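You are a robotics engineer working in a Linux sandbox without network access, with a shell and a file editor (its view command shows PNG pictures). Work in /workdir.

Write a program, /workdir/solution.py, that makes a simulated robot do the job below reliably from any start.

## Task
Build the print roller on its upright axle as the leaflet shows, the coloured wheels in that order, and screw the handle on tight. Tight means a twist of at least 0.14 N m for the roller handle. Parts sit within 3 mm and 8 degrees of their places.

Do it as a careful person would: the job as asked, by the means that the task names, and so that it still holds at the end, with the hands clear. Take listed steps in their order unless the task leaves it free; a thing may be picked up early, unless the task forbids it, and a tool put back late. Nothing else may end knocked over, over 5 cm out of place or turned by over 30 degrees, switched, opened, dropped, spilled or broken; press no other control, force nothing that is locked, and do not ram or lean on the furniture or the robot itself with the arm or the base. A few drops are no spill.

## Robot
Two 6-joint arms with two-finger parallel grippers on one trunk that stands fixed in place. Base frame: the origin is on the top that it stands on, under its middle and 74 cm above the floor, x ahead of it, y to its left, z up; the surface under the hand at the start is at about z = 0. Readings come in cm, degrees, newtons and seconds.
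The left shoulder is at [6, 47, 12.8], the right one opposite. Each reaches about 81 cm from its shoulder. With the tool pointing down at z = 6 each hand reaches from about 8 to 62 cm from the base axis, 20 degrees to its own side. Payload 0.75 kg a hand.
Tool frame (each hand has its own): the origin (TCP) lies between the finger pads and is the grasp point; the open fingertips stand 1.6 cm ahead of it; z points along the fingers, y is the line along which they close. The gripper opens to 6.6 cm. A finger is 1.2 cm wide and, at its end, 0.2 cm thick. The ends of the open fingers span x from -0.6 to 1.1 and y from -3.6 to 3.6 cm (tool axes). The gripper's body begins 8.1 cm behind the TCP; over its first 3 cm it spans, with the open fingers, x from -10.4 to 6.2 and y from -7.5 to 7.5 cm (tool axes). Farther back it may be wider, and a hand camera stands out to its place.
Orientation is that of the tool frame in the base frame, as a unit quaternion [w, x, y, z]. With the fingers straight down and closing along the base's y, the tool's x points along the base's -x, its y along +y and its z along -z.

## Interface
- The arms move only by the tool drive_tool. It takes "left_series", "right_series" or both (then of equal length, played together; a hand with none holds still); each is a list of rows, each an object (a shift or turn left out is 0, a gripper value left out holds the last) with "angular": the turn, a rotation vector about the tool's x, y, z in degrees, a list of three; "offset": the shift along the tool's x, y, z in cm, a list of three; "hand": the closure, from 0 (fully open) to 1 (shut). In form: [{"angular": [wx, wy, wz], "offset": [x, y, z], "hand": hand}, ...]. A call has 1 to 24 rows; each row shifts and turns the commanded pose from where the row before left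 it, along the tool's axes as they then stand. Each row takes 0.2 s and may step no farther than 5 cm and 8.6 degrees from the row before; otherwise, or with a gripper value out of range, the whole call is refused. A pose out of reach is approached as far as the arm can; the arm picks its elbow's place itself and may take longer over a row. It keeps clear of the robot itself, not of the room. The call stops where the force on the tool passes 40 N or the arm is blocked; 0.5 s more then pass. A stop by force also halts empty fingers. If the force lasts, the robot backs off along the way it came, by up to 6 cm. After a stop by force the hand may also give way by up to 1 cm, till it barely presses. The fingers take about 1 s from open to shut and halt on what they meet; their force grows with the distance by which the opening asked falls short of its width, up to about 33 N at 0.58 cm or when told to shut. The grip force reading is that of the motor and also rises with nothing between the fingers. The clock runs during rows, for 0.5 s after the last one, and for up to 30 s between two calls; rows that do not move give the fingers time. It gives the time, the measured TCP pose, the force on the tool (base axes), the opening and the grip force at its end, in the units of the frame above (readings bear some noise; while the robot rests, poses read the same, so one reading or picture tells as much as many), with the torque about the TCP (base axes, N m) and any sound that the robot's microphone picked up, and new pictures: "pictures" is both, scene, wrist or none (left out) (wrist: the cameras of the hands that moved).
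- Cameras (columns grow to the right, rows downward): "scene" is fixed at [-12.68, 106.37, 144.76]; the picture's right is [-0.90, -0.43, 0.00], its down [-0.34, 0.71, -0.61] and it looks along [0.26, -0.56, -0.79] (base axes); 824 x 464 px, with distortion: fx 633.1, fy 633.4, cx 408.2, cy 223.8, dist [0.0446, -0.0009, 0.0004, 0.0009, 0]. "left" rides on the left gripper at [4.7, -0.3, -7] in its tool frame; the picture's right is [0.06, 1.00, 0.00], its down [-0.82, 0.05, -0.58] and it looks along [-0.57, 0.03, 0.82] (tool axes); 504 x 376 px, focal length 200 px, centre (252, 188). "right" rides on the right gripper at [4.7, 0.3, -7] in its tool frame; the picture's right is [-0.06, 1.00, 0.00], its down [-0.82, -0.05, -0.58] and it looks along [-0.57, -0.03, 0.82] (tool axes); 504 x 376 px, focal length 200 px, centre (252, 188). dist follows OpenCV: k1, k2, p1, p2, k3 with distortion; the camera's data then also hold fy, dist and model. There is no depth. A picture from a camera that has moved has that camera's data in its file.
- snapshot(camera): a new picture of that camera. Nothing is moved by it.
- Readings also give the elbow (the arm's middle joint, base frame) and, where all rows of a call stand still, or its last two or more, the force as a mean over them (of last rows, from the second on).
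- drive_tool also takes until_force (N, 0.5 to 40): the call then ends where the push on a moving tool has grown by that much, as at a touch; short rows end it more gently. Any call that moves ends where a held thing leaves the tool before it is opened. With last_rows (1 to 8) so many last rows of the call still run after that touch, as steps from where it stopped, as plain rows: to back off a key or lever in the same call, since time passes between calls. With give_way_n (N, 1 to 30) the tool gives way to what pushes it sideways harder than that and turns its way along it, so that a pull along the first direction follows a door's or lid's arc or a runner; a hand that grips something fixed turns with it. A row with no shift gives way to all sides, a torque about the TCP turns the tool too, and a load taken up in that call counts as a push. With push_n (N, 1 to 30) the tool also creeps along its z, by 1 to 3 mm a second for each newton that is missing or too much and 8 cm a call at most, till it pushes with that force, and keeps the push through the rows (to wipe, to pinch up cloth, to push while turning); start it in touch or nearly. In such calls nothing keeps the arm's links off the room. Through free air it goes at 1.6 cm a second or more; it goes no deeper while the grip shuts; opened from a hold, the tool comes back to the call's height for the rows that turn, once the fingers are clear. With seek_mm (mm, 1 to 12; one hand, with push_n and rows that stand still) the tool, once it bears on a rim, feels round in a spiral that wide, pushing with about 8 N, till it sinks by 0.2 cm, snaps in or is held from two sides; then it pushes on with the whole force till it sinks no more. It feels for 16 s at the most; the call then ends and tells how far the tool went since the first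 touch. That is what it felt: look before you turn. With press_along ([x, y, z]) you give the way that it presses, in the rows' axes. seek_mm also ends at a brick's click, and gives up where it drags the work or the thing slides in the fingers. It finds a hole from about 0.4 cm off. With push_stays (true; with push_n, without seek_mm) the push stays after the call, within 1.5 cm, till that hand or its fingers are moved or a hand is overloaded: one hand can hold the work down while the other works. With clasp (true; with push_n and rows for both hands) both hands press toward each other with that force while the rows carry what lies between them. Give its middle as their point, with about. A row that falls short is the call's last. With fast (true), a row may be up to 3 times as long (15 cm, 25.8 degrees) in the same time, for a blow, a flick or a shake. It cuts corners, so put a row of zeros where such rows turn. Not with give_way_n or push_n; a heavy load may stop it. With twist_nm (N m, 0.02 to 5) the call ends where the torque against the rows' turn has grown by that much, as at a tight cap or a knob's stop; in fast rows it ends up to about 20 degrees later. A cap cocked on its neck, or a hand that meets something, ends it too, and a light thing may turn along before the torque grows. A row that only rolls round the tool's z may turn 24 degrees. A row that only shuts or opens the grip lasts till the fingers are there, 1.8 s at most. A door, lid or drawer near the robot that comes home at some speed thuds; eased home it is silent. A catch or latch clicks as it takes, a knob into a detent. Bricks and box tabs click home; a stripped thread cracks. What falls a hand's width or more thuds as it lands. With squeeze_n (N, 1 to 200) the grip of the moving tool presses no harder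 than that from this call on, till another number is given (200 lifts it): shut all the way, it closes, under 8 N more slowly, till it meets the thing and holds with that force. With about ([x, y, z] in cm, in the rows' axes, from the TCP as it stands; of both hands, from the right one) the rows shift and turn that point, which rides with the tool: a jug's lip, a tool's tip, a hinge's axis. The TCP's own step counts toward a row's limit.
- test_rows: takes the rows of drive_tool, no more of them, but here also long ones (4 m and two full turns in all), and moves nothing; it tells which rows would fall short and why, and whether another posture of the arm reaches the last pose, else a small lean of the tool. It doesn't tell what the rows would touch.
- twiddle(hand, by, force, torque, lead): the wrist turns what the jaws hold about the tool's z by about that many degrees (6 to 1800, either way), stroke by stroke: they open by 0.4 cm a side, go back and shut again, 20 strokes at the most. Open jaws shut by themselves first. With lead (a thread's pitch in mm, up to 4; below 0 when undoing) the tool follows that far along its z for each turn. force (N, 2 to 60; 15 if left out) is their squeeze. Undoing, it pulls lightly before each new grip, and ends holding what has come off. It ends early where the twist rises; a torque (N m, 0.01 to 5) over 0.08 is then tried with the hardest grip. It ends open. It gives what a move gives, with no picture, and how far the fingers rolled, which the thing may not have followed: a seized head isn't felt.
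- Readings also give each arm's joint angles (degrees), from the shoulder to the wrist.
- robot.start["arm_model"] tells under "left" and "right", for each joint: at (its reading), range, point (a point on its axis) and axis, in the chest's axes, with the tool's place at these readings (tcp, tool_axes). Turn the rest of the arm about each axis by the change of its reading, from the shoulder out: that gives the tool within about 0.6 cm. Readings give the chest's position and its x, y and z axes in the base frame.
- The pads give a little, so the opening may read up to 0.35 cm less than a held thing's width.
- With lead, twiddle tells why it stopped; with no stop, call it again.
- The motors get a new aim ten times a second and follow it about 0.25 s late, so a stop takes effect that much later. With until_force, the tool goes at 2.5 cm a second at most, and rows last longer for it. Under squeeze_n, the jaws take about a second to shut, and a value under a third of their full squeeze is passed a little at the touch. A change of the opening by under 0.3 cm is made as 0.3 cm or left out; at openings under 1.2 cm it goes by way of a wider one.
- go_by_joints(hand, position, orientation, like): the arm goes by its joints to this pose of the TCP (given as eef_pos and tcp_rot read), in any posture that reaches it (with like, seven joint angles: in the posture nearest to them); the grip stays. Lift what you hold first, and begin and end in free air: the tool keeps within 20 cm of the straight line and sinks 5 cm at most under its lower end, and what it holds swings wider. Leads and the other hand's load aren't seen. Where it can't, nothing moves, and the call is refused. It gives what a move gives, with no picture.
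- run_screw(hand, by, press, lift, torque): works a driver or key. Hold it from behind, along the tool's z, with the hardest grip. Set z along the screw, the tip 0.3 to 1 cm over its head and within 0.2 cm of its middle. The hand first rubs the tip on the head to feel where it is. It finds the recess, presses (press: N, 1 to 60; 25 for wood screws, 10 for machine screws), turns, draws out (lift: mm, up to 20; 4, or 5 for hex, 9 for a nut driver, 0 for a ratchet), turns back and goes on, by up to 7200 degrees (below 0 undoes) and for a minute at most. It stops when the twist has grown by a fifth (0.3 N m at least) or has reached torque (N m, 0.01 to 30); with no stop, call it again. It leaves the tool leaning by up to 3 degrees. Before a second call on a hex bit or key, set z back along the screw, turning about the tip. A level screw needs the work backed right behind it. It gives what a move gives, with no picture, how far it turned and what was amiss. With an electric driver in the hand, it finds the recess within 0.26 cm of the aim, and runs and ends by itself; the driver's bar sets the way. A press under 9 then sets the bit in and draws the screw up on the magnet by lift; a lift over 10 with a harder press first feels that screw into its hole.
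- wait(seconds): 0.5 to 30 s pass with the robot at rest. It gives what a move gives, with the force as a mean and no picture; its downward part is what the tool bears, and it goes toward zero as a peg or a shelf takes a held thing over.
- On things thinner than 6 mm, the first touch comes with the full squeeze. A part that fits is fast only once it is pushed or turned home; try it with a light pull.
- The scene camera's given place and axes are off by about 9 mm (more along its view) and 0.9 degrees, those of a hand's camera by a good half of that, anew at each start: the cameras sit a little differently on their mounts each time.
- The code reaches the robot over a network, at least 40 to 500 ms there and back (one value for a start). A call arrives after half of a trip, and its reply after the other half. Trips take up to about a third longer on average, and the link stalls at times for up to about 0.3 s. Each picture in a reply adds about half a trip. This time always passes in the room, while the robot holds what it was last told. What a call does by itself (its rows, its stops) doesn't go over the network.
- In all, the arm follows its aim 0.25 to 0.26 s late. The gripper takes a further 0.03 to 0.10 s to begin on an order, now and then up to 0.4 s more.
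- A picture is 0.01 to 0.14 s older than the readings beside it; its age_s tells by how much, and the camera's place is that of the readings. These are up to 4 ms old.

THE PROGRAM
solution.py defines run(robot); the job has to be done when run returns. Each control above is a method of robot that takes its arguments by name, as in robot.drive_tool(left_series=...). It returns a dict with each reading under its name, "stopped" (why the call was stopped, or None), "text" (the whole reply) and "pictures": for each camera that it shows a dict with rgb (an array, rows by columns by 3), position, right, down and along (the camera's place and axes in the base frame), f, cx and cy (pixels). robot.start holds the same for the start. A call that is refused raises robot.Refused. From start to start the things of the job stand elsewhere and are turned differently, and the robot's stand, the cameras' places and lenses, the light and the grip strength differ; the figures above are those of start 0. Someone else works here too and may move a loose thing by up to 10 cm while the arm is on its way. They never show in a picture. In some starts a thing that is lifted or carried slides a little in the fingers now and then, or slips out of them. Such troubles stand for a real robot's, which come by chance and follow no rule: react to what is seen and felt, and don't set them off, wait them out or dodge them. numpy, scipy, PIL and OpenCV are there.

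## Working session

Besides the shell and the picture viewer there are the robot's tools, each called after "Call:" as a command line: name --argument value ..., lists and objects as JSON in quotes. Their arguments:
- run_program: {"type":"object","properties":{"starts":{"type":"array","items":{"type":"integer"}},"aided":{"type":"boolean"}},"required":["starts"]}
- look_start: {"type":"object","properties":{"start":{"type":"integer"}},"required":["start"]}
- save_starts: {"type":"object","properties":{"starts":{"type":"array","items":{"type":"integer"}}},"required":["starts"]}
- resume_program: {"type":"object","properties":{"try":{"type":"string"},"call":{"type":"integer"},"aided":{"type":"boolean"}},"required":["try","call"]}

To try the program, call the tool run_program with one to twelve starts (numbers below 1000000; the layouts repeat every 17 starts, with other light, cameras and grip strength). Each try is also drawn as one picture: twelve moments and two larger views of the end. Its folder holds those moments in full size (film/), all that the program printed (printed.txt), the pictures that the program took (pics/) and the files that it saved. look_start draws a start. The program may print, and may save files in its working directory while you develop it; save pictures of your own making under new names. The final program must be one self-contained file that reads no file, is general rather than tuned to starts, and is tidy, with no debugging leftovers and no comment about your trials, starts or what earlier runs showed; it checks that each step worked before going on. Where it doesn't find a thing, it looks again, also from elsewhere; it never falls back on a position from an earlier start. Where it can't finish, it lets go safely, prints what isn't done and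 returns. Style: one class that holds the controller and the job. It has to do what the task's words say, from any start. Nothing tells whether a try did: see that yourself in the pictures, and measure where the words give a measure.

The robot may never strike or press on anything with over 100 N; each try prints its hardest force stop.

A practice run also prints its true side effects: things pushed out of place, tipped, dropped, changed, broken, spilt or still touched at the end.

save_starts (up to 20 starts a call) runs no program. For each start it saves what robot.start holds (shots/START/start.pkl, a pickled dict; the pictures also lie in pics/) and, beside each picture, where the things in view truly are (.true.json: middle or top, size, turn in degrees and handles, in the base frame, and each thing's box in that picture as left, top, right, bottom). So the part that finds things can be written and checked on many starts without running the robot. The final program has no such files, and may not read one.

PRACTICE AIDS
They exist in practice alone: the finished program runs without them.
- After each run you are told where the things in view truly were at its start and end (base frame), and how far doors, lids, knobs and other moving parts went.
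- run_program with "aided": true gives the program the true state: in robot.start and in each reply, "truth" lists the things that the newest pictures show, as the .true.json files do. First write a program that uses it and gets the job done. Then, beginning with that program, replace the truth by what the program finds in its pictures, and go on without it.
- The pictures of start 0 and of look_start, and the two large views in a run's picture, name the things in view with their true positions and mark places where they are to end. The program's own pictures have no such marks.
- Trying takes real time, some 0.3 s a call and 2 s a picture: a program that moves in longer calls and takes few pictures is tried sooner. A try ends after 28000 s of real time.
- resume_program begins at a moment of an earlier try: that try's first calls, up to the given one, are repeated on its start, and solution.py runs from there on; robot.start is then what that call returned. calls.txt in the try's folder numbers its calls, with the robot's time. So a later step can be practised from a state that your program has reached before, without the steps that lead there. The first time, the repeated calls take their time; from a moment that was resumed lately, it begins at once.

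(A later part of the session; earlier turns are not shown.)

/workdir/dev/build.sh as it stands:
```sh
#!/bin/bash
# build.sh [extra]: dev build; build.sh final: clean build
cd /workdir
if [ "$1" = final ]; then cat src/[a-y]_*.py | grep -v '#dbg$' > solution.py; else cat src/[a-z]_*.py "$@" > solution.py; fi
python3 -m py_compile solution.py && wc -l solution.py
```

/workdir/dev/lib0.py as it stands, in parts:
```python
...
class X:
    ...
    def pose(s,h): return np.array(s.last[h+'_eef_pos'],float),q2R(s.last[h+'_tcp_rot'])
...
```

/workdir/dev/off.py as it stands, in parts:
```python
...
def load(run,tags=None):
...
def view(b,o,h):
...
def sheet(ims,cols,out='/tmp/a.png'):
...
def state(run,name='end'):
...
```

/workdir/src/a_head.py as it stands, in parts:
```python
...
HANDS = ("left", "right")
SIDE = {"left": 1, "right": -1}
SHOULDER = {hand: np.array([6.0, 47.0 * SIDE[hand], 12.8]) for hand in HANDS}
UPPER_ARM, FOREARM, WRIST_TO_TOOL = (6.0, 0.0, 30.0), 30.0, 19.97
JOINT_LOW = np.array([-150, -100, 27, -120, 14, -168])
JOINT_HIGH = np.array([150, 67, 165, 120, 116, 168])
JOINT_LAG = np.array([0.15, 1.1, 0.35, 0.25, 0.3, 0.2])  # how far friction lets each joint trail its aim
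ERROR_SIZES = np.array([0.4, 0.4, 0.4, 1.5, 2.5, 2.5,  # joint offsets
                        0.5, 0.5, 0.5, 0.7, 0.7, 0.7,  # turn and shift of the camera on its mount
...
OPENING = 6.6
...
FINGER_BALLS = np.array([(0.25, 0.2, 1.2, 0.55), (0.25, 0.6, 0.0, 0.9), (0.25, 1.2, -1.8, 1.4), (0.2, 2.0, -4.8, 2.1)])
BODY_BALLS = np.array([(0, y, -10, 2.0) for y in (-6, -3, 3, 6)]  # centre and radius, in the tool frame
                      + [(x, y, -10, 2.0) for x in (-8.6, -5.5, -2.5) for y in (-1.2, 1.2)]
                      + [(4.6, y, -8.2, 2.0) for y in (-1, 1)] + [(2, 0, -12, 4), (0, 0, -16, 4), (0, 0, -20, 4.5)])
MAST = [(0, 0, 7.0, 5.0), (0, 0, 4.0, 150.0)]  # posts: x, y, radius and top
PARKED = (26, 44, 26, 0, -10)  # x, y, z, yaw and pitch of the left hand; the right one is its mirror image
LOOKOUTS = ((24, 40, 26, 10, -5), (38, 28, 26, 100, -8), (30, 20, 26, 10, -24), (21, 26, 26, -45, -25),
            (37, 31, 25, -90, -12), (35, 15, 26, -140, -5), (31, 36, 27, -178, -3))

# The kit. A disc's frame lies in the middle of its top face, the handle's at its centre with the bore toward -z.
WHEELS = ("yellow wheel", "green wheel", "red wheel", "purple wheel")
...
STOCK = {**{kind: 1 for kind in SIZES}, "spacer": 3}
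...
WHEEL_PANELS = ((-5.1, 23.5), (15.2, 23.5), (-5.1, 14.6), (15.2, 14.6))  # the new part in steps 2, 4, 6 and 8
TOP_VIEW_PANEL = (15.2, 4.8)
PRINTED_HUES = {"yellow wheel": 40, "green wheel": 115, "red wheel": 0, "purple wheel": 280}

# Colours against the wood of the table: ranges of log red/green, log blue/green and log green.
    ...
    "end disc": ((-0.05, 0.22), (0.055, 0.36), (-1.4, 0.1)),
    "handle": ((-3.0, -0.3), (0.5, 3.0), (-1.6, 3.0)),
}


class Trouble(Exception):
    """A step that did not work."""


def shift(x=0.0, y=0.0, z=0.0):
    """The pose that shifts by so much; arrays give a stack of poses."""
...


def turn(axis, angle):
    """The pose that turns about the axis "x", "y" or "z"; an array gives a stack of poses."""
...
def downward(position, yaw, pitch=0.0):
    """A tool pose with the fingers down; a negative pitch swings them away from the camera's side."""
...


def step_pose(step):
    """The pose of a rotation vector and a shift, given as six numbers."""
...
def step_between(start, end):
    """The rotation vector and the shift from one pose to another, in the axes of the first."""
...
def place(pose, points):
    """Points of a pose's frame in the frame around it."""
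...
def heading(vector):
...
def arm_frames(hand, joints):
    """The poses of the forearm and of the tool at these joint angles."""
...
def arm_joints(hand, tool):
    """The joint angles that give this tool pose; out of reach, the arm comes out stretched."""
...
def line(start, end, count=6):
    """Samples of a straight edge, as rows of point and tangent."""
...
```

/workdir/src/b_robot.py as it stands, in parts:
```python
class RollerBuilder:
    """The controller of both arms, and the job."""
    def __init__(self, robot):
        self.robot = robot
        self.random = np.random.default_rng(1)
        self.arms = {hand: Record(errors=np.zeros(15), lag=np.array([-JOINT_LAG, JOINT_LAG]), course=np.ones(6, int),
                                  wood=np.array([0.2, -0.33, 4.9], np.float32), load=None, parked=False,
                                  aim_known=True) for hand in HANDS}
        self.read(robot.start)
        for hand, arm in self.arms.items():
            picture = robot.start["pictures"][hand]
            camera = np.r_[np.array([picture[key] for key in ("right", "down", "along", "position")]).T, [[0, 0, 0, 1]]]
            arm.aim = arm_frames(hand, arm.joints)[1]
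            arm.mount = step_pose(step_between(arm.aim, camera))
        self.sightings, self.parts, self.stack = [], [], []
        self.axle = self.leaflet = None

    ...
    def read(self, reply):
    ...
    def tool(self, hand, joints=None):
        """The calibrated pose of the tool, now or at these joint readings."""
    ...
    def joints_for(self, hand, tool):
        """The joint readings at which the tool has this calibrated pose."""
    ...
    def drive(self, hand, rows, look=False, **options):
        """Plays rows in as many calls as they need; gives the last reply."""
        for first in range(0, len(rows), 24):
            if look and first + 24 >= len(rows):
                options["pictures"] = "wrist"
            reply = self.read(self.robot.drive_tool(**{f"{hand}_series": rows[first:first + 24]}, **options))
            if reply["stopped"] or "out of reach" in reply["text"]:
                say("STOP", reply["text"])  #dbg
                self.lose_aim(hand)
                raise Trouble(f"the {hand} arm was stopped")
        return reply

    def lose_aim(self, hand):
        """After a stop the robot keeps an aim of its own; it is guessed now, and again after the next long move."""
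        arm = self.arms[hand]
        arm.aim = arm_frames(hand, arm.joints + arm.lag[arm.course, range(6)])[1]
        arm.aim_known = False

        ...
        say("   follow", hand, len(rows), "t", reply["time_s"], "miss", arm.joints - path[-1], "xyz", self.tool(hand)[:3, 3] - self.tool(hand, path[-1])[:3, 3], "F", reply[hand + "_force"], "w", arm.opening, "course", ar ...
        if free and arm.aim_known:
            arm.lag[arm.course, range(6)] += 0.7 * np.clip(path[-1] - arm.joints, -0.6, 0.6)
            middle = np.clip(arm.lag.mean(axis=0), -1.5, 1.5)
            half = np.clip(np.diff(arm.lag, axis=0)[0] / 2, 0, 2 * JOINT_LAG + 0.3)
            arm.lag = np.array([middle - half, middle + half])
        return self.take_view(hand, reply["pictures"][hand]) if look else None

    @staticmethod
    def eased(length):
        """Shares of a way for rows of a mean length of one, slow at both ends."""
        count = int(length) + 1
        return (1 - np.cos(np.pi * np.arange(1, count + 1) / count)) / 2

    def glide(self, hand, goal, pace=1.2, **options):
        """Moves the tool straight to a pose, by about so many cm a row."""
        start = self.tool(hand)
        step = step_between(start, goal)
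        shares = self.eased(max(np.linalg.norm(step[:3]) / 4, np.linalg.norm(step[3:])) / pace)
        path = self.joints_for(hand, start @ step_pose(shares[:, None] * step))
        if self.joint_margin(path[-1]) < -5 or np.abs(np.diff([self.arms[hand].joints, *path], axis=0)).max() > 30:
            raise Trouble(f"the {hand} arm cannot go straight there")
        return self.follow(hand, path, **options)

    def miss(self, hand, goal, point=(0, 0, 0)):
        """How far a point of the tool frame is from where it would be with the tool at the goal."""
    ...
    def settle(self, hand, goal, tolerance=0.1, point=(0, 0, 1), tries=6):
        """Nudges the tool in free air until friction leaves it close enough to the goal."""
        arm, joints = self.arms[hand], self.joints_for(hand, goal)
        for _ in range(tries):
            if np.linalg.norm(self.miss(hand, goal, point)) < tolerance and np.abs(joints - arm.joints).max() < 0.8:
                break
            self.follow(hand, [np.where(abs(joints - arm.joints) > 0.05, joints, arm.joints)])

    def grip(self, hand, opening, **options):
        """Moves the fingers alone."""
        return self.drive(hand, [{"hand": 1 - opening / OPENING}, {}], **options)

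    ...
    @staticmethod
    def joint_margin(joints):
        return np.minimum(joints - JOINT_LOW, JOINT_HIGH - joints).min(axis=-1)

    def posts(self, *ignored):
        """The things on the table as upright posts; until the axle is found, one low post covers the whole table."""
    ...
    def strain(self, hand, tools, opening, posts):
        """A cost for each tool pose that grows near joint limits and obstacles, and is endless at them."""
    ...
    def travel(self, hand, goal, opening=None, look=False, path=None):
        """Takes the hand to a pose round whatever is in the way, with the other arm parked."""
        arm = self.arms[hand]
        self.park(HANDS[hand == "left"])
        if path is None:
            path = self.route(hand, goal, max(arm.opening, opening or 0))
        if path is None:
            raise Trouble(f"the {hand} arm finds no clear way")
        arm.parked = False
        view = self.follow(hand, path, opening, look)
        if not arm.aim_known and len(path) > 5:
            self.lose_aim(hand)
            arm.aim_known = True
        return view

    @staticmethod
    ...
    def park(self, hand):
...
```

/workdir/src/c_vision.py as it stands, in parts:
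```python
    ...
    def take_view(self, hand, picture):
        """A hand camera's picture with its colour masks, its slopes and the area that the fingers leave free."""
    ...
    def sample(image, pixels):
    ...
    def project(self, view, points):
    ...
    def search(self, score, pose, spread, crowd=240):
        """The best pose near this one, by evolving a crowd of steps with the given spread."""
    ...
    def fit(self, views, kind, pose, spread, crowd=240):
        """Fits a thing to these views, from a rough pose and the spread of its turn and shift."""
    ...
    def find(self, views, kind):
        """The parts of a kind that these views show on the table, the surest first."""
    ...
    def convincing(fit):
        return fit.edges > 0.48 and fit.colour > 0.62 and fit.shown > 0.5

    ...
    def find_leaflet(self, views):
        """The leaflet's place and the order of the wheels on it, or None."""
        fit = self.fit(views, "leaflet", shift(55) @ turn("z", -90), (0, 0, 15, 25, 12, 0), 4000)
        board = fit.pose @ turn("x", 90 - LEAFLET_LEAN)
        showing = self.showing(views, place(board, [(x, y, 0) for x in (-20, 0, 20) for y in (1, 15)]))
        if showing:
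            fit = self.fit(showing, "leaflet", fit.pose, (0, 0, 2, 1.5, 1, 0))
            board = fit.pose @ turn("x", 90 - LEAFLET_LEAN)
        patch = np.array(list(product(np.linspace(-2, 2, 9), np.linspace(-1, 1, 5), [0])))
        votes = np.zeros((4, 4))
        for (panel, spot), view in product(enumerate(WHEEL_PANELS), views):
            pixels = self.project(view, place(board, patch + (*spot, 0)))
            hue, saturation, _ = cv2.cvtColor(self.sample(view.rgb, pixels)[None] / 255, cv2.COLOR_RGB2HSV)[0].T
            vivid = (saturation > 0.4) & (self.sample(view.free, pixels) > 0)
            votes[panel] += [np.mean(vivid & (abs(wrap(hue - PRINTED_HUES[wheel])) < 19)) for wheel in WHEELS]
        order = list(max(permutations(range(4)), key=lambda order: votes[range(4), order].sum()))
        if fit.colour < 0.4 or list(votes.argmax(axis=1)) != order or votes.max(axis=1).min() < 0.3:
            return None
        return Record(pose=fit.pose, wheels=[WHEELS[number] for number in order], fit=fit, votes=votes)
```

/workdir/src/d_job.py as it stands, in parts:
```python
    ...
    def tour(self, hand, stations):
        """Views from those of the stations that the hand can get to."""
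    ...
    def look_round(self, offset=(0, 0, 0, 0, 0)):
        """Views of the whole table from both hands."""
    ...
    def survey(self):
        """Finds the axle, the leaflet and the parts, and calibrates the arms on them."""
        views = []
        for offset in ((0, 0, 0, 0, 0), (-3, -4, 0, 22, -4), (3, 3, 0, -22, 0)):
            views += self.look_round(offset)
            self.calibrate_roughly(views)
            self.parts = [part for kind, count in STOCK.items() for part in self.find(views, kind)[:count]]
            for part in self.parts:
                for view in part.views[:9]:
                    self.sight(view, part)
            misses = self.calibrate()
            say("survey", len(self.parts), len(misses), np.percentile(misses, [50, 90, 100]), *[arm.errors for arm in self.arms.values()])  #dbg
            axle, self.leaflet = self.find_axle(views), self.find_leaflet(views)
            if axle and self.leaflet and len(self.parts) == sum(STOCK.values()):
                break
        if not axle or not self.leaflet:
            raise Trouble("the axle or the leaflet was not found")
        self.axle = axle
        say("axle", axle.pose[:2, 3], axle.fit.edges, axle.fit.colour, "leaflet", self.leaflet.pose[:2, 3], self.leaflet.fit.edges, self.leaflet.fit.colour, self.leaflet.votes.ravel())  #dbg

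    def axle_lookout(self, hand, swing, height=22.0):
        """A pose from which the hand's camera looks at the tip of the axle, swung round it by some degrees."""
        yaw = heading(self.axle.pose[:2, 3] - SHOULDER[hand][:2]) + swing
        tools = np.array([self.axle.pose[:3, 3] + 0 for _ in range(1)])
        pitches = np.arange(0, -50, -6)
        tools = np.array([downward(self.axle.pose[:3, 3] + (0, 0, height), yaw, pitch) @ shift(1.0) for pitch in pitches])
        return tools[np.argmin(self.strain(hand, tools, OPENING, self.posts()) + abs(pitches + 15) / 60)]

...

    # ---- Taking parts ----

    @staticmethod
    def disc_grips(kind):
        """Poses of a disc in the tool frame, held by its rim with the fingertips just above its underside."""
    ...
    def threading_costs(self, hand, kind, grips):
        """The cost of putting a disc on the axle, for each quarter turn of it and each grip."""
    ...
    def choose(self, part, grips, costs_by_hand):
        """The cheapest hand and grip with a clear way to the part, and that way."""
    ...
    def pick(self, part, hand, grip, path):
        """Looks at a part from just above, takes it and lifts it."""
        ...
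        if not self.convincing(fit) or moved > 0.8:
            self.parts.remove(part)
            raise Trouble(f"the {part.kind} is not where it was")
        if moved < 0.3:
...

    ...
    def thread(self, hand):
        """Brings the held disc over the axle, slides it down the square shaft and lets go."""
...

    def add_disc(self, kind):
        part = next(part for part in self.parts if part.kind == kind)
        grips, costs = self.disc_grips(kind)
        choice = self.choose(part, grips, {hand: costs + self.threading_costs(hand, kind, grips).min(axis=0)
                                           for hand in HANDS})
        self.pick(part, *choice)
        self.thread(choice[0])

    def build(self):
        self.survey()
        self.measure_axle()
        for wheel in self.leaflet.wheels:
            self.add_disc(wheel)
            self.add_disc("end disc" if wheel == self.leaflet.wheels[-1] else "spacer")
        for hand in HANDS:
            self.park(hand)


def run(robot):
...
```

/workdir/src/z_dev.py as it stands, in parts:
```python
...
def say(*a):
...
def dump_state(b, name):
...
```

View /tmp/a.png

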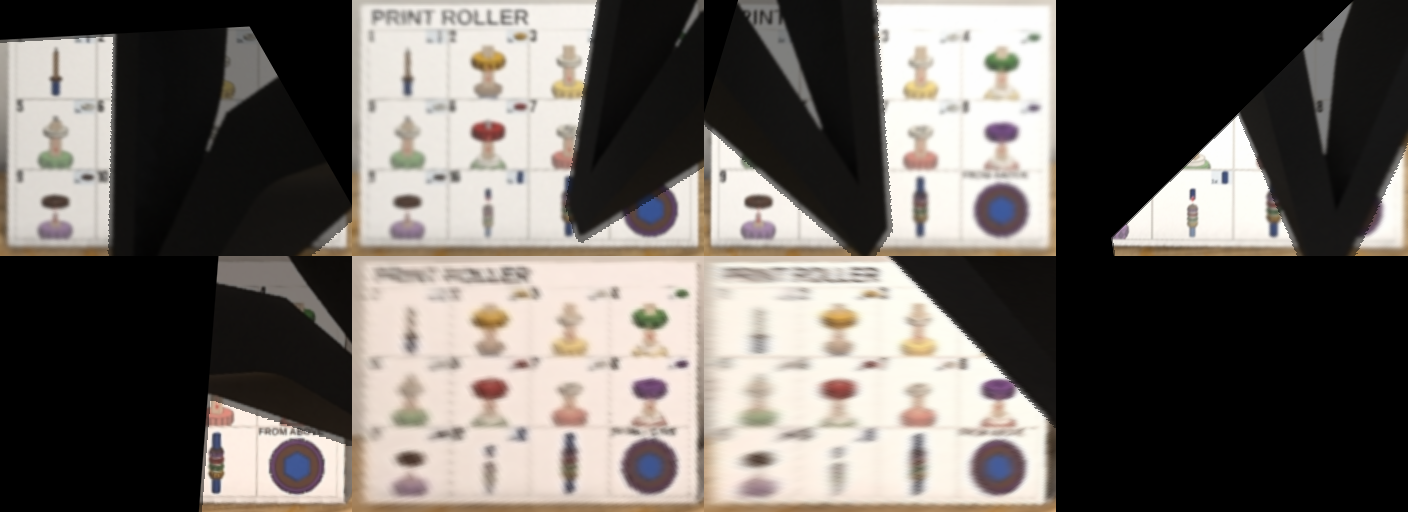

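```bash
cd /workdir; python3 - <<'E'
s=open('src/a_head.py').read()
s=s.replace('''JOINT_LAG = np.array([0.15, 1.1, 0.35, 0.25, 0.3, 0.2])  # how far friction lets each joint trail its aim
''','''# How far each joint's aim must lie from it, going down and going up: with the tool 40 cm out, and more per 20 cm.
JOINT_LAG = np.array([[(-0.17, -2.0, -0.8, -0.15, -0.2, -0.25), (0.17, -0.15, 0.1, 0.15, 0.2, 0.25)],
                      [(0, -0.9, -0.1, 0, 0, 0), (0, -0.3, -0.1, 0, 0, 0)]])
LAG_DOUBT = np.array([[(0.15, 0.5, 0.3, 0.15, 0.15, 0.15)] * 2, [(0, 0.25, 0.15, 0, 0, 0)] * 2])
''')
open('src/a_head.py','w').write(s)
s=open('src/b_robot.py').read()
a=s.index("        self.arms = {hand"); b=s.index("        self.sightings, self.parts")
s=s[:a]+'''        self.arms = {hand: Record(errors=np.zeros(15), lag=JOINT_LAG.copy(), course=np.ones(6, int), load=None,
                                  doubt=np.diag(np.r_[np.zeros(6), LAG_DOUBT.ravel() ** 2]), parked=False,
                                  wood=np.array([0.2, -0.33, 4.9], np.float32)) for hand in HANDS}
        self.read(robot.start)
        for hand, arm in self.arms.items():
            picture = robot.start["pictures"][hand]
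            camera = np.r_[np.array([picture[key] for key in ("right", "down", "along", "position")]).T, [[0, 0, 0, 1]]]
            arm.mount = step_pose(step_between(arm_frames(hand, arm.joints)[1], camera))
            self.guess_aim(hand)
'''+s[b:]
a=s.index("    def lose_aim"); b=s.index("    @staticmethod\n    def eased")
s=s[:a]+'''    def lag_terms(self, hand, joints):
        """The matrix that turns the arm's table of lags into the lag of each joint on its present course."""
        reach = np.linalg.norm(arm_frames(hand, joints)[1][:2, 3] - SHOULDER[hand][:2])
        course = self.arms[hand].course
        return np.kron([1, reach / 20 - 2], np.c_[np.diag(1 - course), np.diag(course)])

    def aim_for(self, hand, joints):
        return arm_frames(hand, joints + self.lag_terms(hand, joints) @ self.arms[hand].lag.ravel())[1]

    def guess_aim(self, hand):
        """Guesses the robot's own aim where it is not known: at the start, after a stop and after its own skills."""
        arm = self.arms[hand]
        arm.aim = arm.anchor = self.aim_for(hand, arm.joints)
        arm.doubt[:6] = arm.doubt[:, :6] = 0
        arm.doubt[:6, :6] = np.diag([1.0, 1.0, 1.0, 0.3, 0.3, 0.6])

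    def learn_lag(self, hand, wanted):
        """A Kalman step on the lags and on the guessed aim, from how far a free move ended off its goal."""
        arm = self.arms[hand]
        nudged = arm.anchor @ step_pose(0.01 * np.eye(6)) @ np.linalg.inv(arm.anchor) @ arm.aim
        effect = np.c_[100 * (arm_joints(hand, nudged) - arm_joints(hand, arm.aim)).T, -self.lag_terms(hand, wanted)]
        gain = arm.doubt @ effect.T @ np.linalg.inv(effect @ arm.doubt @ effect.T + 0.05 * np.eye(6))
        change = gain @ (arm.joints - wanted)
        arm.doubt = arm.doubt - gain @ effect @ arm.doubt + np.diag(np.r_[np.zeros(6), LAG_DOUBT.ravel() ** 2 / 200])
        arm.aim = arm.anchor @ step_pose(change[:6]) @ np.linalg.inv(arm.anchor) @ arm.aim
        arm.lag += change[6:].reshape(arm.lag.shape)

    def follow(self, hand, path, opening=None, look=False, free=True):
        """Follows a path of joint readings, aiming ahead of each joint by its lag; may give a view at the end."""
        arm = self.arms[hand]
        aims = []
        for change, joints in zip(np.diff([arm.joints, *path], axis=0), path):
            arm.course = np.where(abs(change) > 0.01, change > 0, arm.course)
            aims.append(self.aim_for(hand, joints))
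        rows = self.rows(hand, aims) + [{}]
        if opening is not None:
            rows[0]["hand"] = 1 - opening / OPENING
        arm.aim = aims[-1]
        reply = self.drive(hand, rows, look)
        say("   follow", hand, len(rows), "t", reply["time_s"], "miss", arm.joints - path[-1], "xyz", self.tool(hand)[:3, 3] - self.tool(hand, path[-1])[:3, 3], "F", reply[hand + "_force"], "w", arm.opening, "course", arm.course)  #dbg
        if free:
            self.learn_lag(hand, path[-1])
        return self.take_view(hand, reply["pictures"][hand]) if look else None

'''+s[b:]
s=s.replace("self.lose_aim(hand)\n                raise","self.guess_aim(hand)\n                raise")
s=s.replace('''        view = self.follow(hand, path, opening, look)
        if not arm.aim_known and len(path) > 5:
            self.lose_aim(hand)
            arm.aim_known = True
        return view
''','''        return self.follow(hand, path, opening, look)
''')
a=s.index("        arm, joints = self.arms[hand], self.joints_for(hand, goal)\n"); b=s.index("    def grip(")
s=s[:a]+'''        arm, joints, extra = self.arms[hand], self.joints_for(hand, goal), np.zeros(6)
        for _ in range(tries):
            short = joints - arm.joints
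            if np.linalg.norm(self.miss(hand, goal, point)) < tolerance and np.abs(short).max() < 0.8:
                break
            short = np.where(abs(short) > 0.06, short, 0)
            onward = (short > 0) == arm.course
            extra = np.where(onward | (short == 0), np.clip(extra + 0.8 * short, -1.5, 1.5), 0)
            arm.course = np.where(short == 0, arm.course, short > 0)
            aim = self.aim_for(hand, joints + extra)
            rows, arm.aim = self.rows(hand, [aim]), aim
            self.drive(hand, rows + [{}])
            say("      nudge", arm.joints - joints, self.miss(hand, goal, point), arm.course)  #dbg

'''+s[b:]
open('src/b_robot.py','w').write(s)
E
cat > dev/probe.py <<'E'
def run(robot):
    b=RollerBuilder(robot); rng=np.random.default_rng(0); D=[]
    b.park('right'); b.park('left'); h='left'; arm=b.arms[h]
    while len(D)<420:
        if len(D)%3: p=(rng.uniform(0,24),rng.uniform(-15,25),rng.choice([1.5,8,15,22,26]))
        else: a=np.radians(rng.uniform(-120,60)); r=rng.uniform(10,24); p=(6+r*np.cos(a),47+r*np.sin(a),rng.choice([1.5,8,15]))
        T=downward(p,rng.uniform(-180,180),rng.uniform(-45,10)); q=arm_joints(h,T)
        if b.joint_margin(q)<0: continue
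        path=np.linspace(arm.joints,q,25)[1:]; poses=np.array([arm.aim,*arm_frames(h,path)[1]])
        rows=[{"angular": s[:3].tolist(), "offset": s[3:].tolist()} for s in step_between(poses[:-1], poses[1:])]
        D.append((path,robot.test_rows(left_series=rows)['text']))
    pickle.dump(D,open('probe.pkl','wb'))
E
dev/build.sh dev/probe.py
cat > /tmp/t.py <<'E'
exec(open('/workdir/dev/off.py').read())
for run in ('005_start0','003_start8'):
  if run[2]=='5': b,L=state(run); lf=b.leaflet.pose
  else:
    b,L=load(run); E=pickle.load(open(f'/workdir/dev/err_{run}.pkl','rb')); lf=shift(55.7,28.6)@turn('z',-82)@shift(y=-9.65)
    for h in HANDS: b.arms[h].errors=E[h]
  for o in L[1:90]:
    for h in HANDS:
        if h in o.get('pictures',{}) and h+'_eef_pos' in o:
            v=view(b,o,h); board=lf@turn('x',60); out=[]
            for spot in WHEEL_PANELS:
                uv=b.project(v,place(board,np.array(list(product(np.linspace(-1.2,1.2,5),np.linspace(-.6,.6,3),[0])))+(*spot,0)))
                if b.sample(v.free,uv).min()>0: out.append((np.median(b.sample(v.tones,uv),axis=0),np.median(cv2.cvtColor(b.sample(v.rgb,uv)[None]/255,cv2.COLOR_RGB2HSV)[0],axis=0)[:2]))
                else: out.append(None)
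            if any(out): print(h,*['%s %s |'%x if x else '- |' for x in out])
E
sed -i 's/^exec(/say=show=lambda *a:None\nexec(/' dev/off.py; python3 /tmp/t.py
```

```text
1014 solution.py
left [ 0.04 -0.33  0.09] [39.16  0.62] | - | [ 0.48  0.27 -0.68] [3.39 0.54] | - |
left - | [-0.4  -0.03 -0.02] [97.72  0.32] | - | [ 0.12  0.72 -0.57] [284.94   0.34] |
right [-0.   -0.2   0.14] [35.95  0.56] | [-0.4  -0.04  0.02] [87.5   0.35] | [ 0.43  0.27 -0.58] [5.67 0.56] | [ 0.12  0.7  -0.55] [301.39   0.32] |
right [-0.   -0.16  0.15] [35.77  0.53] | - | [ 0.31  0.27 -0.56] [5.56 0.48] | [ 0.13  0.73 -0.55] [296.91   0.34] |
left [ 0.04 -0.28  0.09] [38.76  0.58] | - | [ 0.46  0.28 -0.67] [2.97 0.53] | - |
left - | [-0.46 -0.07 -0.06] [104.5    0.35] | [ 0.49  0.28 -0.73] [2.18 0.54] | [ 0.16  0.78 -0.59] [283.34   0.39] |
right [-0.   -0.19  0.15] [36.3   0.56] | [-0.42 -0.03  0.02] [92.13  0.34] | [ 0.34  0.26 -0.53] [6.1 0.5] | [ 0.12  0.7  -0.54] [298.06   0.32] |
left [ 0.03 -0.39  0.09] [39.26  0.63] | - | [ 0.44  0.27 -0.65] [2.79 0.52] | - |
left - | [-0.47 -0.08 -0.19] [110.52   0.34] | - | [ 0.14  0.77 -0.76] [276.77   0.41] |
left - | - | - | [ 0.13  0.74 -0.76] [277.19   0.39] |
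left - | [-0.52 -0.08 -0.23] [112.44   0.35] | - | [ 0.14  0.74 -0.78] [277.47   0.39] |
left - | - | - | [ 0.14  0.75 -0.75] [276.65   0.4 ] |
right [ 0.04 -0.35  0.03] [40.48  0.61] | - | [ 0.44  0.29 -0.77] [1.36 0.5 ] | - |
right - | - | [ 0.42  0.29 -0.73] [1.47 0.48] | - |
right [ 0.03 -0.31  0.02] [40.24  0.58] | [-0.46 -0.07 -0.16] [106.73   0.34] | [ 0.42  0.28 -0.78] [1.91 0.5 ] | [ 0.15  0.76 -0.73] [279.23   0.39] |
right [ 0.04 -0.3   0.04] [39.94  0.61] | - | [ 0.42  0.29 -0.75] [1.41 0.5 ] | [ 0.13  0.75 -0.73] [278.76   0.39] |
right [ 0.05 -0.42 -0.01] [39.64  0.65] | - | [ 0.45  0.28 -0.78] [1.68 0.51] | - |
right - | - | [ 0.44  0.28 -0.73] [1.26 0.49] | [ 0.14  0.75 -0.74] [278.88   0.39] |
right - | - | [ 0.46  0.29 -0.8 ] [1.1  0.51] | [ 0.14  0.76 -0.73] [278.95   0.39] |
right [ 0.04 -0.39  0.  ] [39.85  0.63] | [-0.48 -0.07 -0.19] [109.36   0.34] | [ 0.46  0.3  -0.8 ] [1.3  0.51] | [ 0.15  0.77 -0.74] [278.88   0.4 ] |
right [ 0.03 -0.35  0.08] [39.73  0.61] | - | [ 0.44  0.29 -0.74] [1.43 0.5 ] | - |
right [ 0.03 -0.33 -0.  ] [40.6  0.6] | [-0.46 -0.07 -0.17] [104.74   0.34] | [ 0.49  0.29 -0.82] [1.77 0.54] | [ 0.16  0.77 -0.73] [280.    0.4] |
right - | - | - | [ 0.14  0.74 -0.78] [278.89   0.38] |
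right [ 0.05 -0.35 -0.03] [40.28  0.63] | - | [ 0.44  0.29 -0.8 ] [1.38 0.5 ] | - |
right [ 0.04 -0.4   0.03] [40.19  0.62] | - | [ 0.46  0.29 -0.79] [1.52 0.51] | - |
right [ 0.03 -0.32  0.12] [40.54  0.59] | [-0.48 -0.1  -0.1 ] [107.99   0.36] | [ 0.51  0.29 -0.75] [1.68 0.53] | [ 0.15  0.78 -0.7 ] [278.84   0.4 ] |
right [ 0.04 -0.36  0.07] [39.98  0.6 ] | - | [ 0.46  0.29 -0.81] [1.06 0.5 ] | - |
right - | - | [ 0.47  0.29 -0.84] [0.74 0.51] | - |
right [ 0.04 -0.36  0.04] [40.54  0.6 ] | - | [ 0.49  0.29 -0.78] [1.45 0.53] | - |
```

Call:
run_program --starts '[0]'

```text
start 0: the program ran to its end; ended at 91 s after 425 calls; force stops 0; side effects: none; picture: runs/006_start0/film.png
truly, at the start (base frame, cm): dot print wheel middle [44.9, 6.3, 0.8], turned 152.0 degrees; spacer middle [41.6, 25.5, 0.5], turned -69.0 degrees; leaf print wheel middle [29.6, 38.0, 0.8], turned -53.0 degrees; spacer middle [26.3, 17.6, 0.5], turned 174.0 degrees; bar print wheel middle [23.6, -2.3, 0.8], turned -66.0 degrees; spacer middle [26.6, 25.5, 0.5], turned -61.0 degrees; diamond print wheel middle [43.8, 16.3, 0.8], turned -66.0 degrees; end disc middle [17.7, -16.6, 0.5], turned 27.0 degrees; roller handle middle [36.9, -9.1, 1.3], turned -56.0 degrees; roller axle middle [31.0, 3.0, 9.6], turned -90.0 degrees; leaflet middle [66.2, 20.8, 13.3], turned -97.0 degrees
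truly, at the end (base frame, cm): dot print wheel middle [44.9, 6.3, 0.8], turned 152.0 degrees; spacer middle [41.6, 25.5, 0.5], turned -69.0 degrees; leaf print wheel middle [29.6, 38.0, 0.8], turned -53.0 degrees; spacer middle [26.3, 17.6, 0.5], turned 174.0 degrees; bar print wheel middle [23.6, -2.3, 0.8], turned -66.0 degrees; spacer middle [26.6, 25.5, 0.5], turned -61.0 degrees; diamond print wheel middle [43.8, 16.3, 0.8], turned -66.0 degrees; end disc middle [17.7, -16.6, 0.5], turned 27.0 degrees; roller handle middle [36.9, -9.1, 1.3], turned -56.0 degrees
```

```bash
cd /workdir; cat > /tmp/t.py <<'E'
exec(open('/workdir/dev/off.py').read())
import re,collections
D=pickle.load(open('/workdir/runs/006_start0/probe.pkl','rb'))
print(collections.Counter(re.sub(r'[-\d.]+','#',re.search(r'\(row \d+: ([^;]*)',t).group(1)) if 'short' in t else 'ok' for p,t in D))
ok=[];bad=[]
for p,t in D:
    m=re.search(r'\(row (\d+): ([^;]*)',t)
    if m: k=int(m.group(1))-1; ok+=list(p[max(0,k-4):k]); bad.append((p[k],m.group(2)))
    else: ok+=list(p[-4:])
ok=np.array(ok); B=np.array([q for q,r in bad if 'body' in r])
def balls(q):
    f,T=arm_frames('left',q); fing=FINGER_BALLS+(0,3.3,0,0); bl=np.r_[BODY_BALLS,fing,fing*(1,-1,1,1)]
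    return np.concatenate([place(f,[(0,0,z) for z in(0,8,16,24)]),place(T,bl[:,:3])],-2),np.r_[np.full(4,4.5),bl[:,3]]
P,R=balls(ok); Q,_=balls(B)
# map of the space that accepted poses do sweep
img=[]
for z0,z1 in((0,5),(5,12),(12,20),(20,28),(28,36),(36,44),(44,60)):
    im=np.zeros((450,400,3),np.uint8)
    for p,r in zip(P.reshape(-1,3),np.tile(R,len(P))):
        if z0<=p[2]<z1: cv2.circle(im,(int(160+p[0]*6),int(350-p[1]*6)),int(r*6),(90,90,90),-1)
    for x,y in((0,0),(6,47)): cv2.circle(im,(160+x*6,350-y*6),3,(255,0,0),-1)
    for r in (5,10): cv2.circle(im,(160,350),r*6,(0,255,0),1); cv2.circle(im,(196,350-282),r*6,(0,255,0),1)
    cv2.putText(im,'%d-%d'%(z0,z1),(5,15),0,.5,(255,255,0)); img.append(im)
sheet(img,4)
print(len(ok),len(B),[ (q.round(0),r) for q,r in bad if 'body' not in r][:8])
pickle.dump((P,R,Q,B,ok),open('/tmp/pr.pkl','wb'))
E
python3 /tmp/t.py
```

```text
Counter({"the arm would meet the robot's body": 241, 'ok': 179})
1680 241 []
```

View /tmp/a.png

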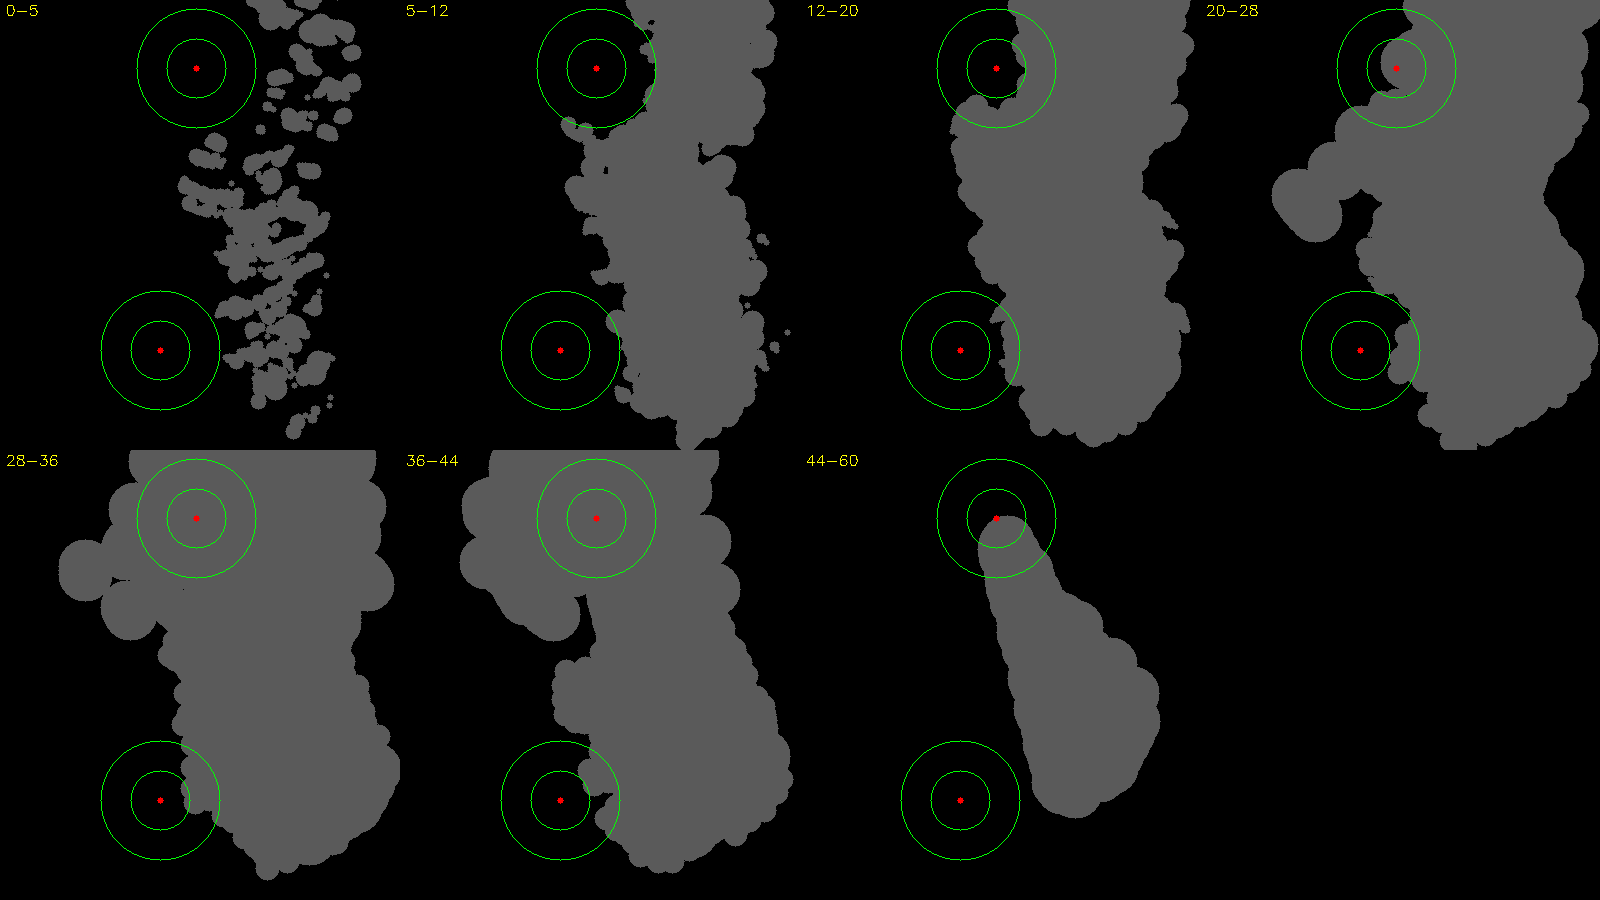

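```bash
cd /workdir; cat > /tmp/t.py <<'E'
exec(open('/workdir/dev/off.py').read())
P,R,Q,B,ok=pickle.load(open('/tmp/pr.pkl','rb'))
names=['f0','f8','f16','f24']+[str(b[:3]) for b in BODY_BALLS]+['fin%d'%i for i in range(8)]
from scipy.optimize import differential_evolution
def gap(P,x):
    def post(cx,cy,r,top):
        a=np.hypot(P[...,0]-cx,P[...,1]-cy)-r; u=P[...,2]-top
        return np.where((a>0)&(u>0),np.hypot(a,u),np.maximum(a,u))
    d=np.min([post(0,0,x[0],x[1]),post(6,47,x[2],x[3]),post(6,47,x[4],x[5]),post(0,0,x[6],150)],axis=0)
    # head box
    e=np.stack([P[...,0]-x[7],abs(P[...,1])-x[8],x[9]-P[...,2]],-1); h=np.linalg.norm(np.maximum(e,0),axis=-1)+np.minimum(e.max(-1),0)
    return (np.minimum(d,h)-R).min(-1)
def cost(x): return np.minimum(np.maximum(0,-gap(P,x)),3).mean()*3+np.minimum(np.maximum(0,gap(Q,x)),3).mean()
r=differential_evolution(cost,[(6,13),(3,14),(6,13),(2,14),(4,10),(10,22),(3,10),(0,16),(0,25),(25,55)],seed=1,maxiter=25,popsize=8,tol=1e-3,polish=False); x=r.x
print(x,r.fun); print(np.percentile(gap(P,x),[0,1,5,10]),np.percentile(gap(Q,x),[10,50,75,90,95,100]))
g=gap(Q,x)
for i in np.argsort(-g)[:25]:
    T=arm_frames('left',B[i])[1]; print(g[i].round(1),B[i].round(0),'tcp',T[:3,3].round(0),'wrist',Q[i][4+len(BODY_BALLS)-1].round(0))
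E
python3 /tmp/t.py
```

```text
[ 9.7   3.95 11.2   8.23  8.76 11.84  3.97  6.77 24.99 30.52] 0.4344688187425845
[-8.22 -3.58 -0.27  0.3 ] [-1.8  -0.56 -0.04  0.49  1.45  4.57]
4.6 [-79. -12. 151. -18.  27.  45.] tcp [ 8. 23.  1.] wrist [10. 28. 21.]
4.3 [-82. -44. 138.  21.  88. -77.] tcp [15. 35. 18.] wrist [ 8. 34. 36.]
3.8 [ 68.   5. 137. -14.  68. 164.] tcp [17. 61.  1.] wrist [16. 72. 19.]
3.6 [-78. -39. 146.  31.  48. -46.] tcp [19. 26. 15.] wrist [ 9. 33. 31.]
3.0 [ -79.  -40.  136.   12.   93. -102.] tcp [12. 36. 17.] wrist [ 9. 32. 37.]
3.0 [-79. -40. 138.  -3.  87. -23.] tcp [ 8. 34. 15.] wrist [ 9. 32. 35.]
3.0 [-82. -51. 152.  24.  72. -66.] tcp [16. 36. 12.] wrist [ 7. 37. 31.]
2.2 [-79.  54.  40.   9.  86.  85.] tcp [20. -9.  4.] wrist [ 17. -10.  23.]
2.0 [-80. -24. 147.  28.  34. -52.] tcp [16. 22.  9.] wrist [ 9. 29. 26.]
1.7 [-77. -36. 128.  25.  71. -51.] tcp [19. 26. 23.] wrist [10. 30. 40.]
1.6 [-81. -35. 142.   5.  69. -50.] tcp [10. 29. 12.] wrist [ 8. 31. 32.]
1.5 [-80.  -7. 143.  13.  33. -42.] tcp [13. 21.  2.] wrist [10. 24. 22.]
1.4 [-77. -11. 142.  14.  44. -64.] tcp [15. 23.  4.] wrist [11. 25. 24.]
1.4 [-80. -39. 132.  -0.  87. -10.] tcp [ 9. 31. 19.] wrist [ 9. 32. 39.]
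1.2 [ -78.  -36.  144.    5.   75. -117.] tcp [11. 33. 11.] wrist [ 9. 31. 31.]
1.0 [-79. -16. 141.   1.  55.   8.] tcp [10. 25.  6.] wrist [10. 25. 26.]
1.0 [-78. -13. 140.   3.  52. -98.] tcp [12. 24.  5.] wrist [11. 25. 25.]
1.0 [-79.  -3. 137. -13.  44.  83.] tcp [ 8. 20.  2.] wrist [11. 22. 22.]
0.9 [ 69. -47. 144. -18.  92. 111.] tcp [15. 53. 15.] wrist [10. 58. 34.]
0.9 [-79. -34. 133.  36.  54. -58.] tcp [21. 22. 22.] wrist [ 9. 30. 37.]
0.8 [ -77.   -4.  135.   21.   59. -120.] tcp [17. 25.  4.] wrist [12. 21. 23.]
0.6 [-80.  50.  35.   0.  94.  33.] tcp [16. -9. 10.] wrist [16. -9. 30.]
0.6 [-79. -29. 143.  21.  47. -44.] tcp [16. 24. 12.] wrist [ 9. 29. 30.]
0.6 [ 68. -13. 141. -22.  78. 147.] tcp [18. 58.  8.] wrist [14. 68. 25.]
0.5 [-77.   9. 101.  -5.  71. -57.] tcp [13.  9. 11.] wrist [15.  9. 31.]
```

```bash
cd /workdir; cat > /tmp/t.py <<'E'
exec(open('/workdir/dev/off.py').read())
P,R,Q,B,ok=pickle.load(open('/tmp/pr.pkl','rb'))
im=np.zeros((700,1700,3),np.uint8)
for q,c in [(q,(0,200,0)) for q in ok]+[(q,(255,60,60)) for q in B]:
    cv2.circle(im,(int(500+q[0]*4.5),int(350-q[1]*5)),2,c,-1)
for w in range(-100,81,20): cv2.putText(im,str(w),(int(500+w*4.5),690),0,.4,(255,255,0)); cv2.line(im,(int(500+w*4.5),0),(int(500+w*4.5),680),(60,60,60))
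for w in range(-60,61,20): cv2.putText(im,str(w),(5,350-w*5),0,.4,(255,255,0))
from scipy.optimize import differential_evolution
sel=(B[:,0]>-76)&(B[:,0]<66); print(sel.sum()); Q=Q[sel]; B=B[sel]
def gap(P,x):
    def post(cx,cy,r,top):
        a=np.hypot(P[...,0]-cx,P[...,1]-cy)-r; u=P[...,2]-top
        return np.where((a>0)&(u>0),np.hypot(a,u),np.maximum(a,u))
    return (np.min([post(0,0,x[0],x[1]),post(6,47,x[2],x[3]),post(6,47,x[4],x[5]),post(x[7],0,x[6],150)],axis=0)-R).min(-1)
def cost(x): return np.minimum(np.maximum(0,-gap(P,x)),3).mean()*3+np.minimum(np.maximum(0,gap(Q,x)),3).mean()
r=differential_evolution(cost,[(6,13),(3,14),(6,13),(2,14),(4,10),(10,22),(3,14),(-6,4)],seed=1,maxiter=25,popsize=8,tol=1e-3,polish=False); x=r.x
print(x,r.fun); print(np.percentile(gap(P,x),[0,1,5,10]),np.percentile(gap(Q,x),[10,50,75,90,95,100]))
for q,p,g in zip(B,Q,gap(Q,x)):
    if g>1: print(g.round(1),q.round(0),arm_frames('left',q)[1][:3,3].round(0))
sheet([im[:,:900]],1)
E
python3 /tmp/t.py
```

```text
25
[ 7.12 13.68 11.28  8.4   4.89 11.34  8.29 -5.15] 0.017424340319882266
[-1.51 -0.15  1.25  2.55] [-1.41 -0.59 -0.19 -0.01 -0.01 -0.  ]
```

View /tmp/a.png

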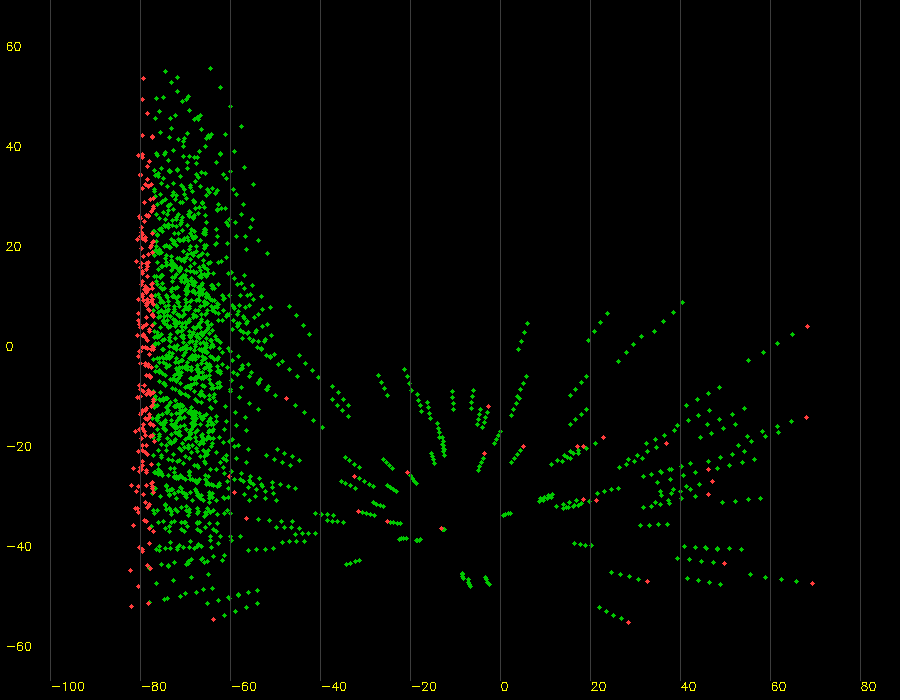

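```bash
cd /workdir; python3 - <<'E'
import re
s=open('src/a_head.py').read()
s=s.replace('''JOINT_LOW = np.array([-150, -100, 27, -120, 14, -168])
JOINT_HIGH = np.array([150, 67, 165, 120, 116, 168])
''','''JOINT_LOW = np.array([-75, -100, 27, -120, 14, -168])  # of the left arm; the right one is its mirror image
JOINT_HIGH = np.array([64, 67, 165, 120, 116, 168])
''')
s=s.replace('''MAST = [(0, 0, 7.0, 5.0), (0, 0, 4.0, 150.0)]  # posts: x, y, radius and top
''','''ROBOT_POSTS = [(0, 0, 8, 8), (0, 0, 4, 150), (6, 47, 11, 8), (6, -47, 11, 8)]  # x, y, radius and top
''')
s=s.replace('''PRINTED_HUES = {"yellow wheel": 40, "green wheel": 115, "red wheel": 0, "purple wheel": 280}
''','')
s=s.replace('''    "handle": ((-3.0, -0.3), (0.5, 3.0), (-1.6, 3.0)),
}
''','''    "handle": ((-3.0, -0.3), (0.5, 3.0), (-1.6, 3.0)),
}
PRINTED_COLOURS = ((0.03, -0.35), (-0.47, -0.07), (0.45, 0.28), (0.14, 0.76))  # of the wheels on the leaflet
''')
s=s.replace("(30, 20, 26, 10, -24), (21, 26, 26, -45, -25),","(30, 20, 26, 0, -24), (24, 27, 26, -45, -25),")
open('src/a_head.py','w').write(s)
s=open('src/b_robot.py').read()
s=s.replace("MAST","ROBOT_POSTS")
s=s.replace('''    def joint_margin(joints):
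        return np''','''    def joint_margin(hand, joints):
        joints = joints * (SIDE[hand], 1, 1, 1, 1, 1)
        return np''')
s=s.replace("self.joint_margin(","self.joint_margin(hand, ")
open('src/b_robot.py','w').write(s)
s=open('src/c_vision.py').read()
a=s.index("        patch = np.array(list(product(np.linspace(-2, 2, 9)"); b=s.index("        order = list(max(")
s=s[:a]+'''        patch = np.array(list(product(np.linspace(-1.8, 1.8, 7), np.linspace(-0.8, 0.8, 4), [0])))
        votes = np.zeros((4, 4))
        for (panel, spot), view in product(enumerate(WHEEL_PANELS), views):
            pixels = self.project(view, place(board, patch + (*spot, 0)))
            alike = np.linalg.norm(self.sample(view.tones, pixels)[:, None, :2] - PRINTED_COLOURS, axis=2) < 0.22
            votes[panel] += np.mean(alike & (self.sample(view.free, pixels) > 0)[:, None], axis=0)
'''+s[b:]
s=s.replace("fit.colour > 0.62","fit.colour > 0.72")
open('src/c_vision.py','w').write(s)
s=open('src/d_job.py').read()
s=s.replace("        tools = np.array([self.axle.pose[:3, 3] + 0 for _ in range(1)])\n","")
s=s.replace('''    # ---- Taking parts ----
''','''    def update_parts(self, views):
        """Takes in the loose parts that these views show at new places."""
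        for kind, count in STOCK.items():
            count -= self.stack.count(kind) + sum(bool(a.load and a.load.kind == kind) for a in self.arms.values())
            known = [part for part in self.parts if part.kind == kind]
            for part in self.find(views, kind)[:count] if count else ():
                gaps = [np.linalg.norm(part.pose[:3, 3] - other.pose[:3, 3]) for other in known]
                old = known.pop(np.argmin(gaps)) if known and min(gaps) < 12 else None
                if old and min(gaps) < 1.2:
                    continue
                if sum(other.kind == kind for other in self.parts) == count:
                    if not old:
                        continue
                    self.forget(old)
                elif old:
                    known.append(old)
                say("new place", kind, part.pose[:3, 3], part.fit.edges, part.fit.colour)  #dbg
                self.parts.append(part)

    def forget(self, part):
        self.parts = [other for other in self.parts if other is not part]
        self.last_seen = part.pose[:3, 3]

    def lookout(self, point, swing, height):
        """The hand and the pose that suit best for looking down on a point, swung round it by some degrees."""
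        options = []
        for hand, yaw, pitch in product(HANDS, range(-120, 121, 30), (-5, -20, -35)):
            tool = downward((*point[:2], height), heading(point - SHOULDER[hand]) + swing + yaw, pitch)
            options.append((self.strain(hand, tool, OPENING, self.posts()) + abs(yaw) / 60, hand, tool))
        return min(options, key=lambda option: option[0])[1:]

    def locate(self, kind):
        """The loose parts of a kind; if none is known, looks where one was last and then over the whole table."""
        searches = [lambda swing=swing: self.tour(*(lambda h, t: (h, [t]))(*self.lookout(self.last_seen, swing, 24))) for swing in (40, -70)]
        searches += [lambda offset=offset: self.look_round(offset) for offset in LOOKOUT_OFFSETS]
        for search in searches:
            if not any(part.kind == kind for part in self.parts):
                self.update_parts(search())
        parts = [part for part in self.parts if part.kind == kind]
        if not parts:
            raise Stuck(f"no {kind} can be found")
        return parts

    # ---- Taking parts ----
''')
s=s.replace("for offset in ((0, 0, 0, 0, 0), (-3, -4, 0, 22, -4), (3, 3, 0, -22, 0)):","for offset in LOOKOUT_OFFSETS:")
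s=s.replace('''            self.parts.remove(part)
            raise''','''            self.forget(part)
            self.update_parts([view])
            raise''').replace("self.parts.remove(part)","self.forget(part)")
a=s.index("    def add_disc"); b=s.index("    def build")
s=s[:a]+'''    def add_disc(self, kind):
        part = self.locate(kind)[0]
        grips, costs = self.disc_grips(kind)
        choice = self.choose(part, grips, {hand: costs + self.threading_costs(hand, kind, grips).min(axis=0)
                                           for hand in HANDS})
        self.pick(part, *choice)
        self.thread(choice[0])

    def persist(self, step, *arguments):
        """Repeats a step until it works."""
        for _ in range(4):
            try:
                return step(*arguments)
            except Trouble as trouble:
                say("TROUBLE", trouble)  #dbg
        raise Stuck("too many")

'''+s[b:]
s=s.replace("self.add_disc(wheel)","self.persist(self.add_disc, wheel)").replace('self.add_disc("end','self.persist(self.add_disc, "end')
s=s.replace("        for hand in HANDS:\n            self.park(hand)\n","        dump_state(self, 'discs')  #dbg\n        for hand in HANDS:\n            self.park(hand)\n")
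open('src/d_job.py','w').write(s)
s=open('src/a_head.py').read()
s=s.replace('''(31, 36, 27, -178, -3))
''','''(31, 36, 27, -178, -3))
LOOKOUT_OFFSETS = ((0, 0, 0, 0, 0), (-1, -4, 0, 22, 0), (3, 4, 0, -22, 0))
''')
s=s.replace('''    """A step that did not work."""
''','''    """A step did not work, and may be tried again."""


class Stuck(Exception):
    """The job cannot go on."""
''')
open('src/a_head.py','w').write(s)
E
dev/build.sh
```

```text
1060 solution.py
```

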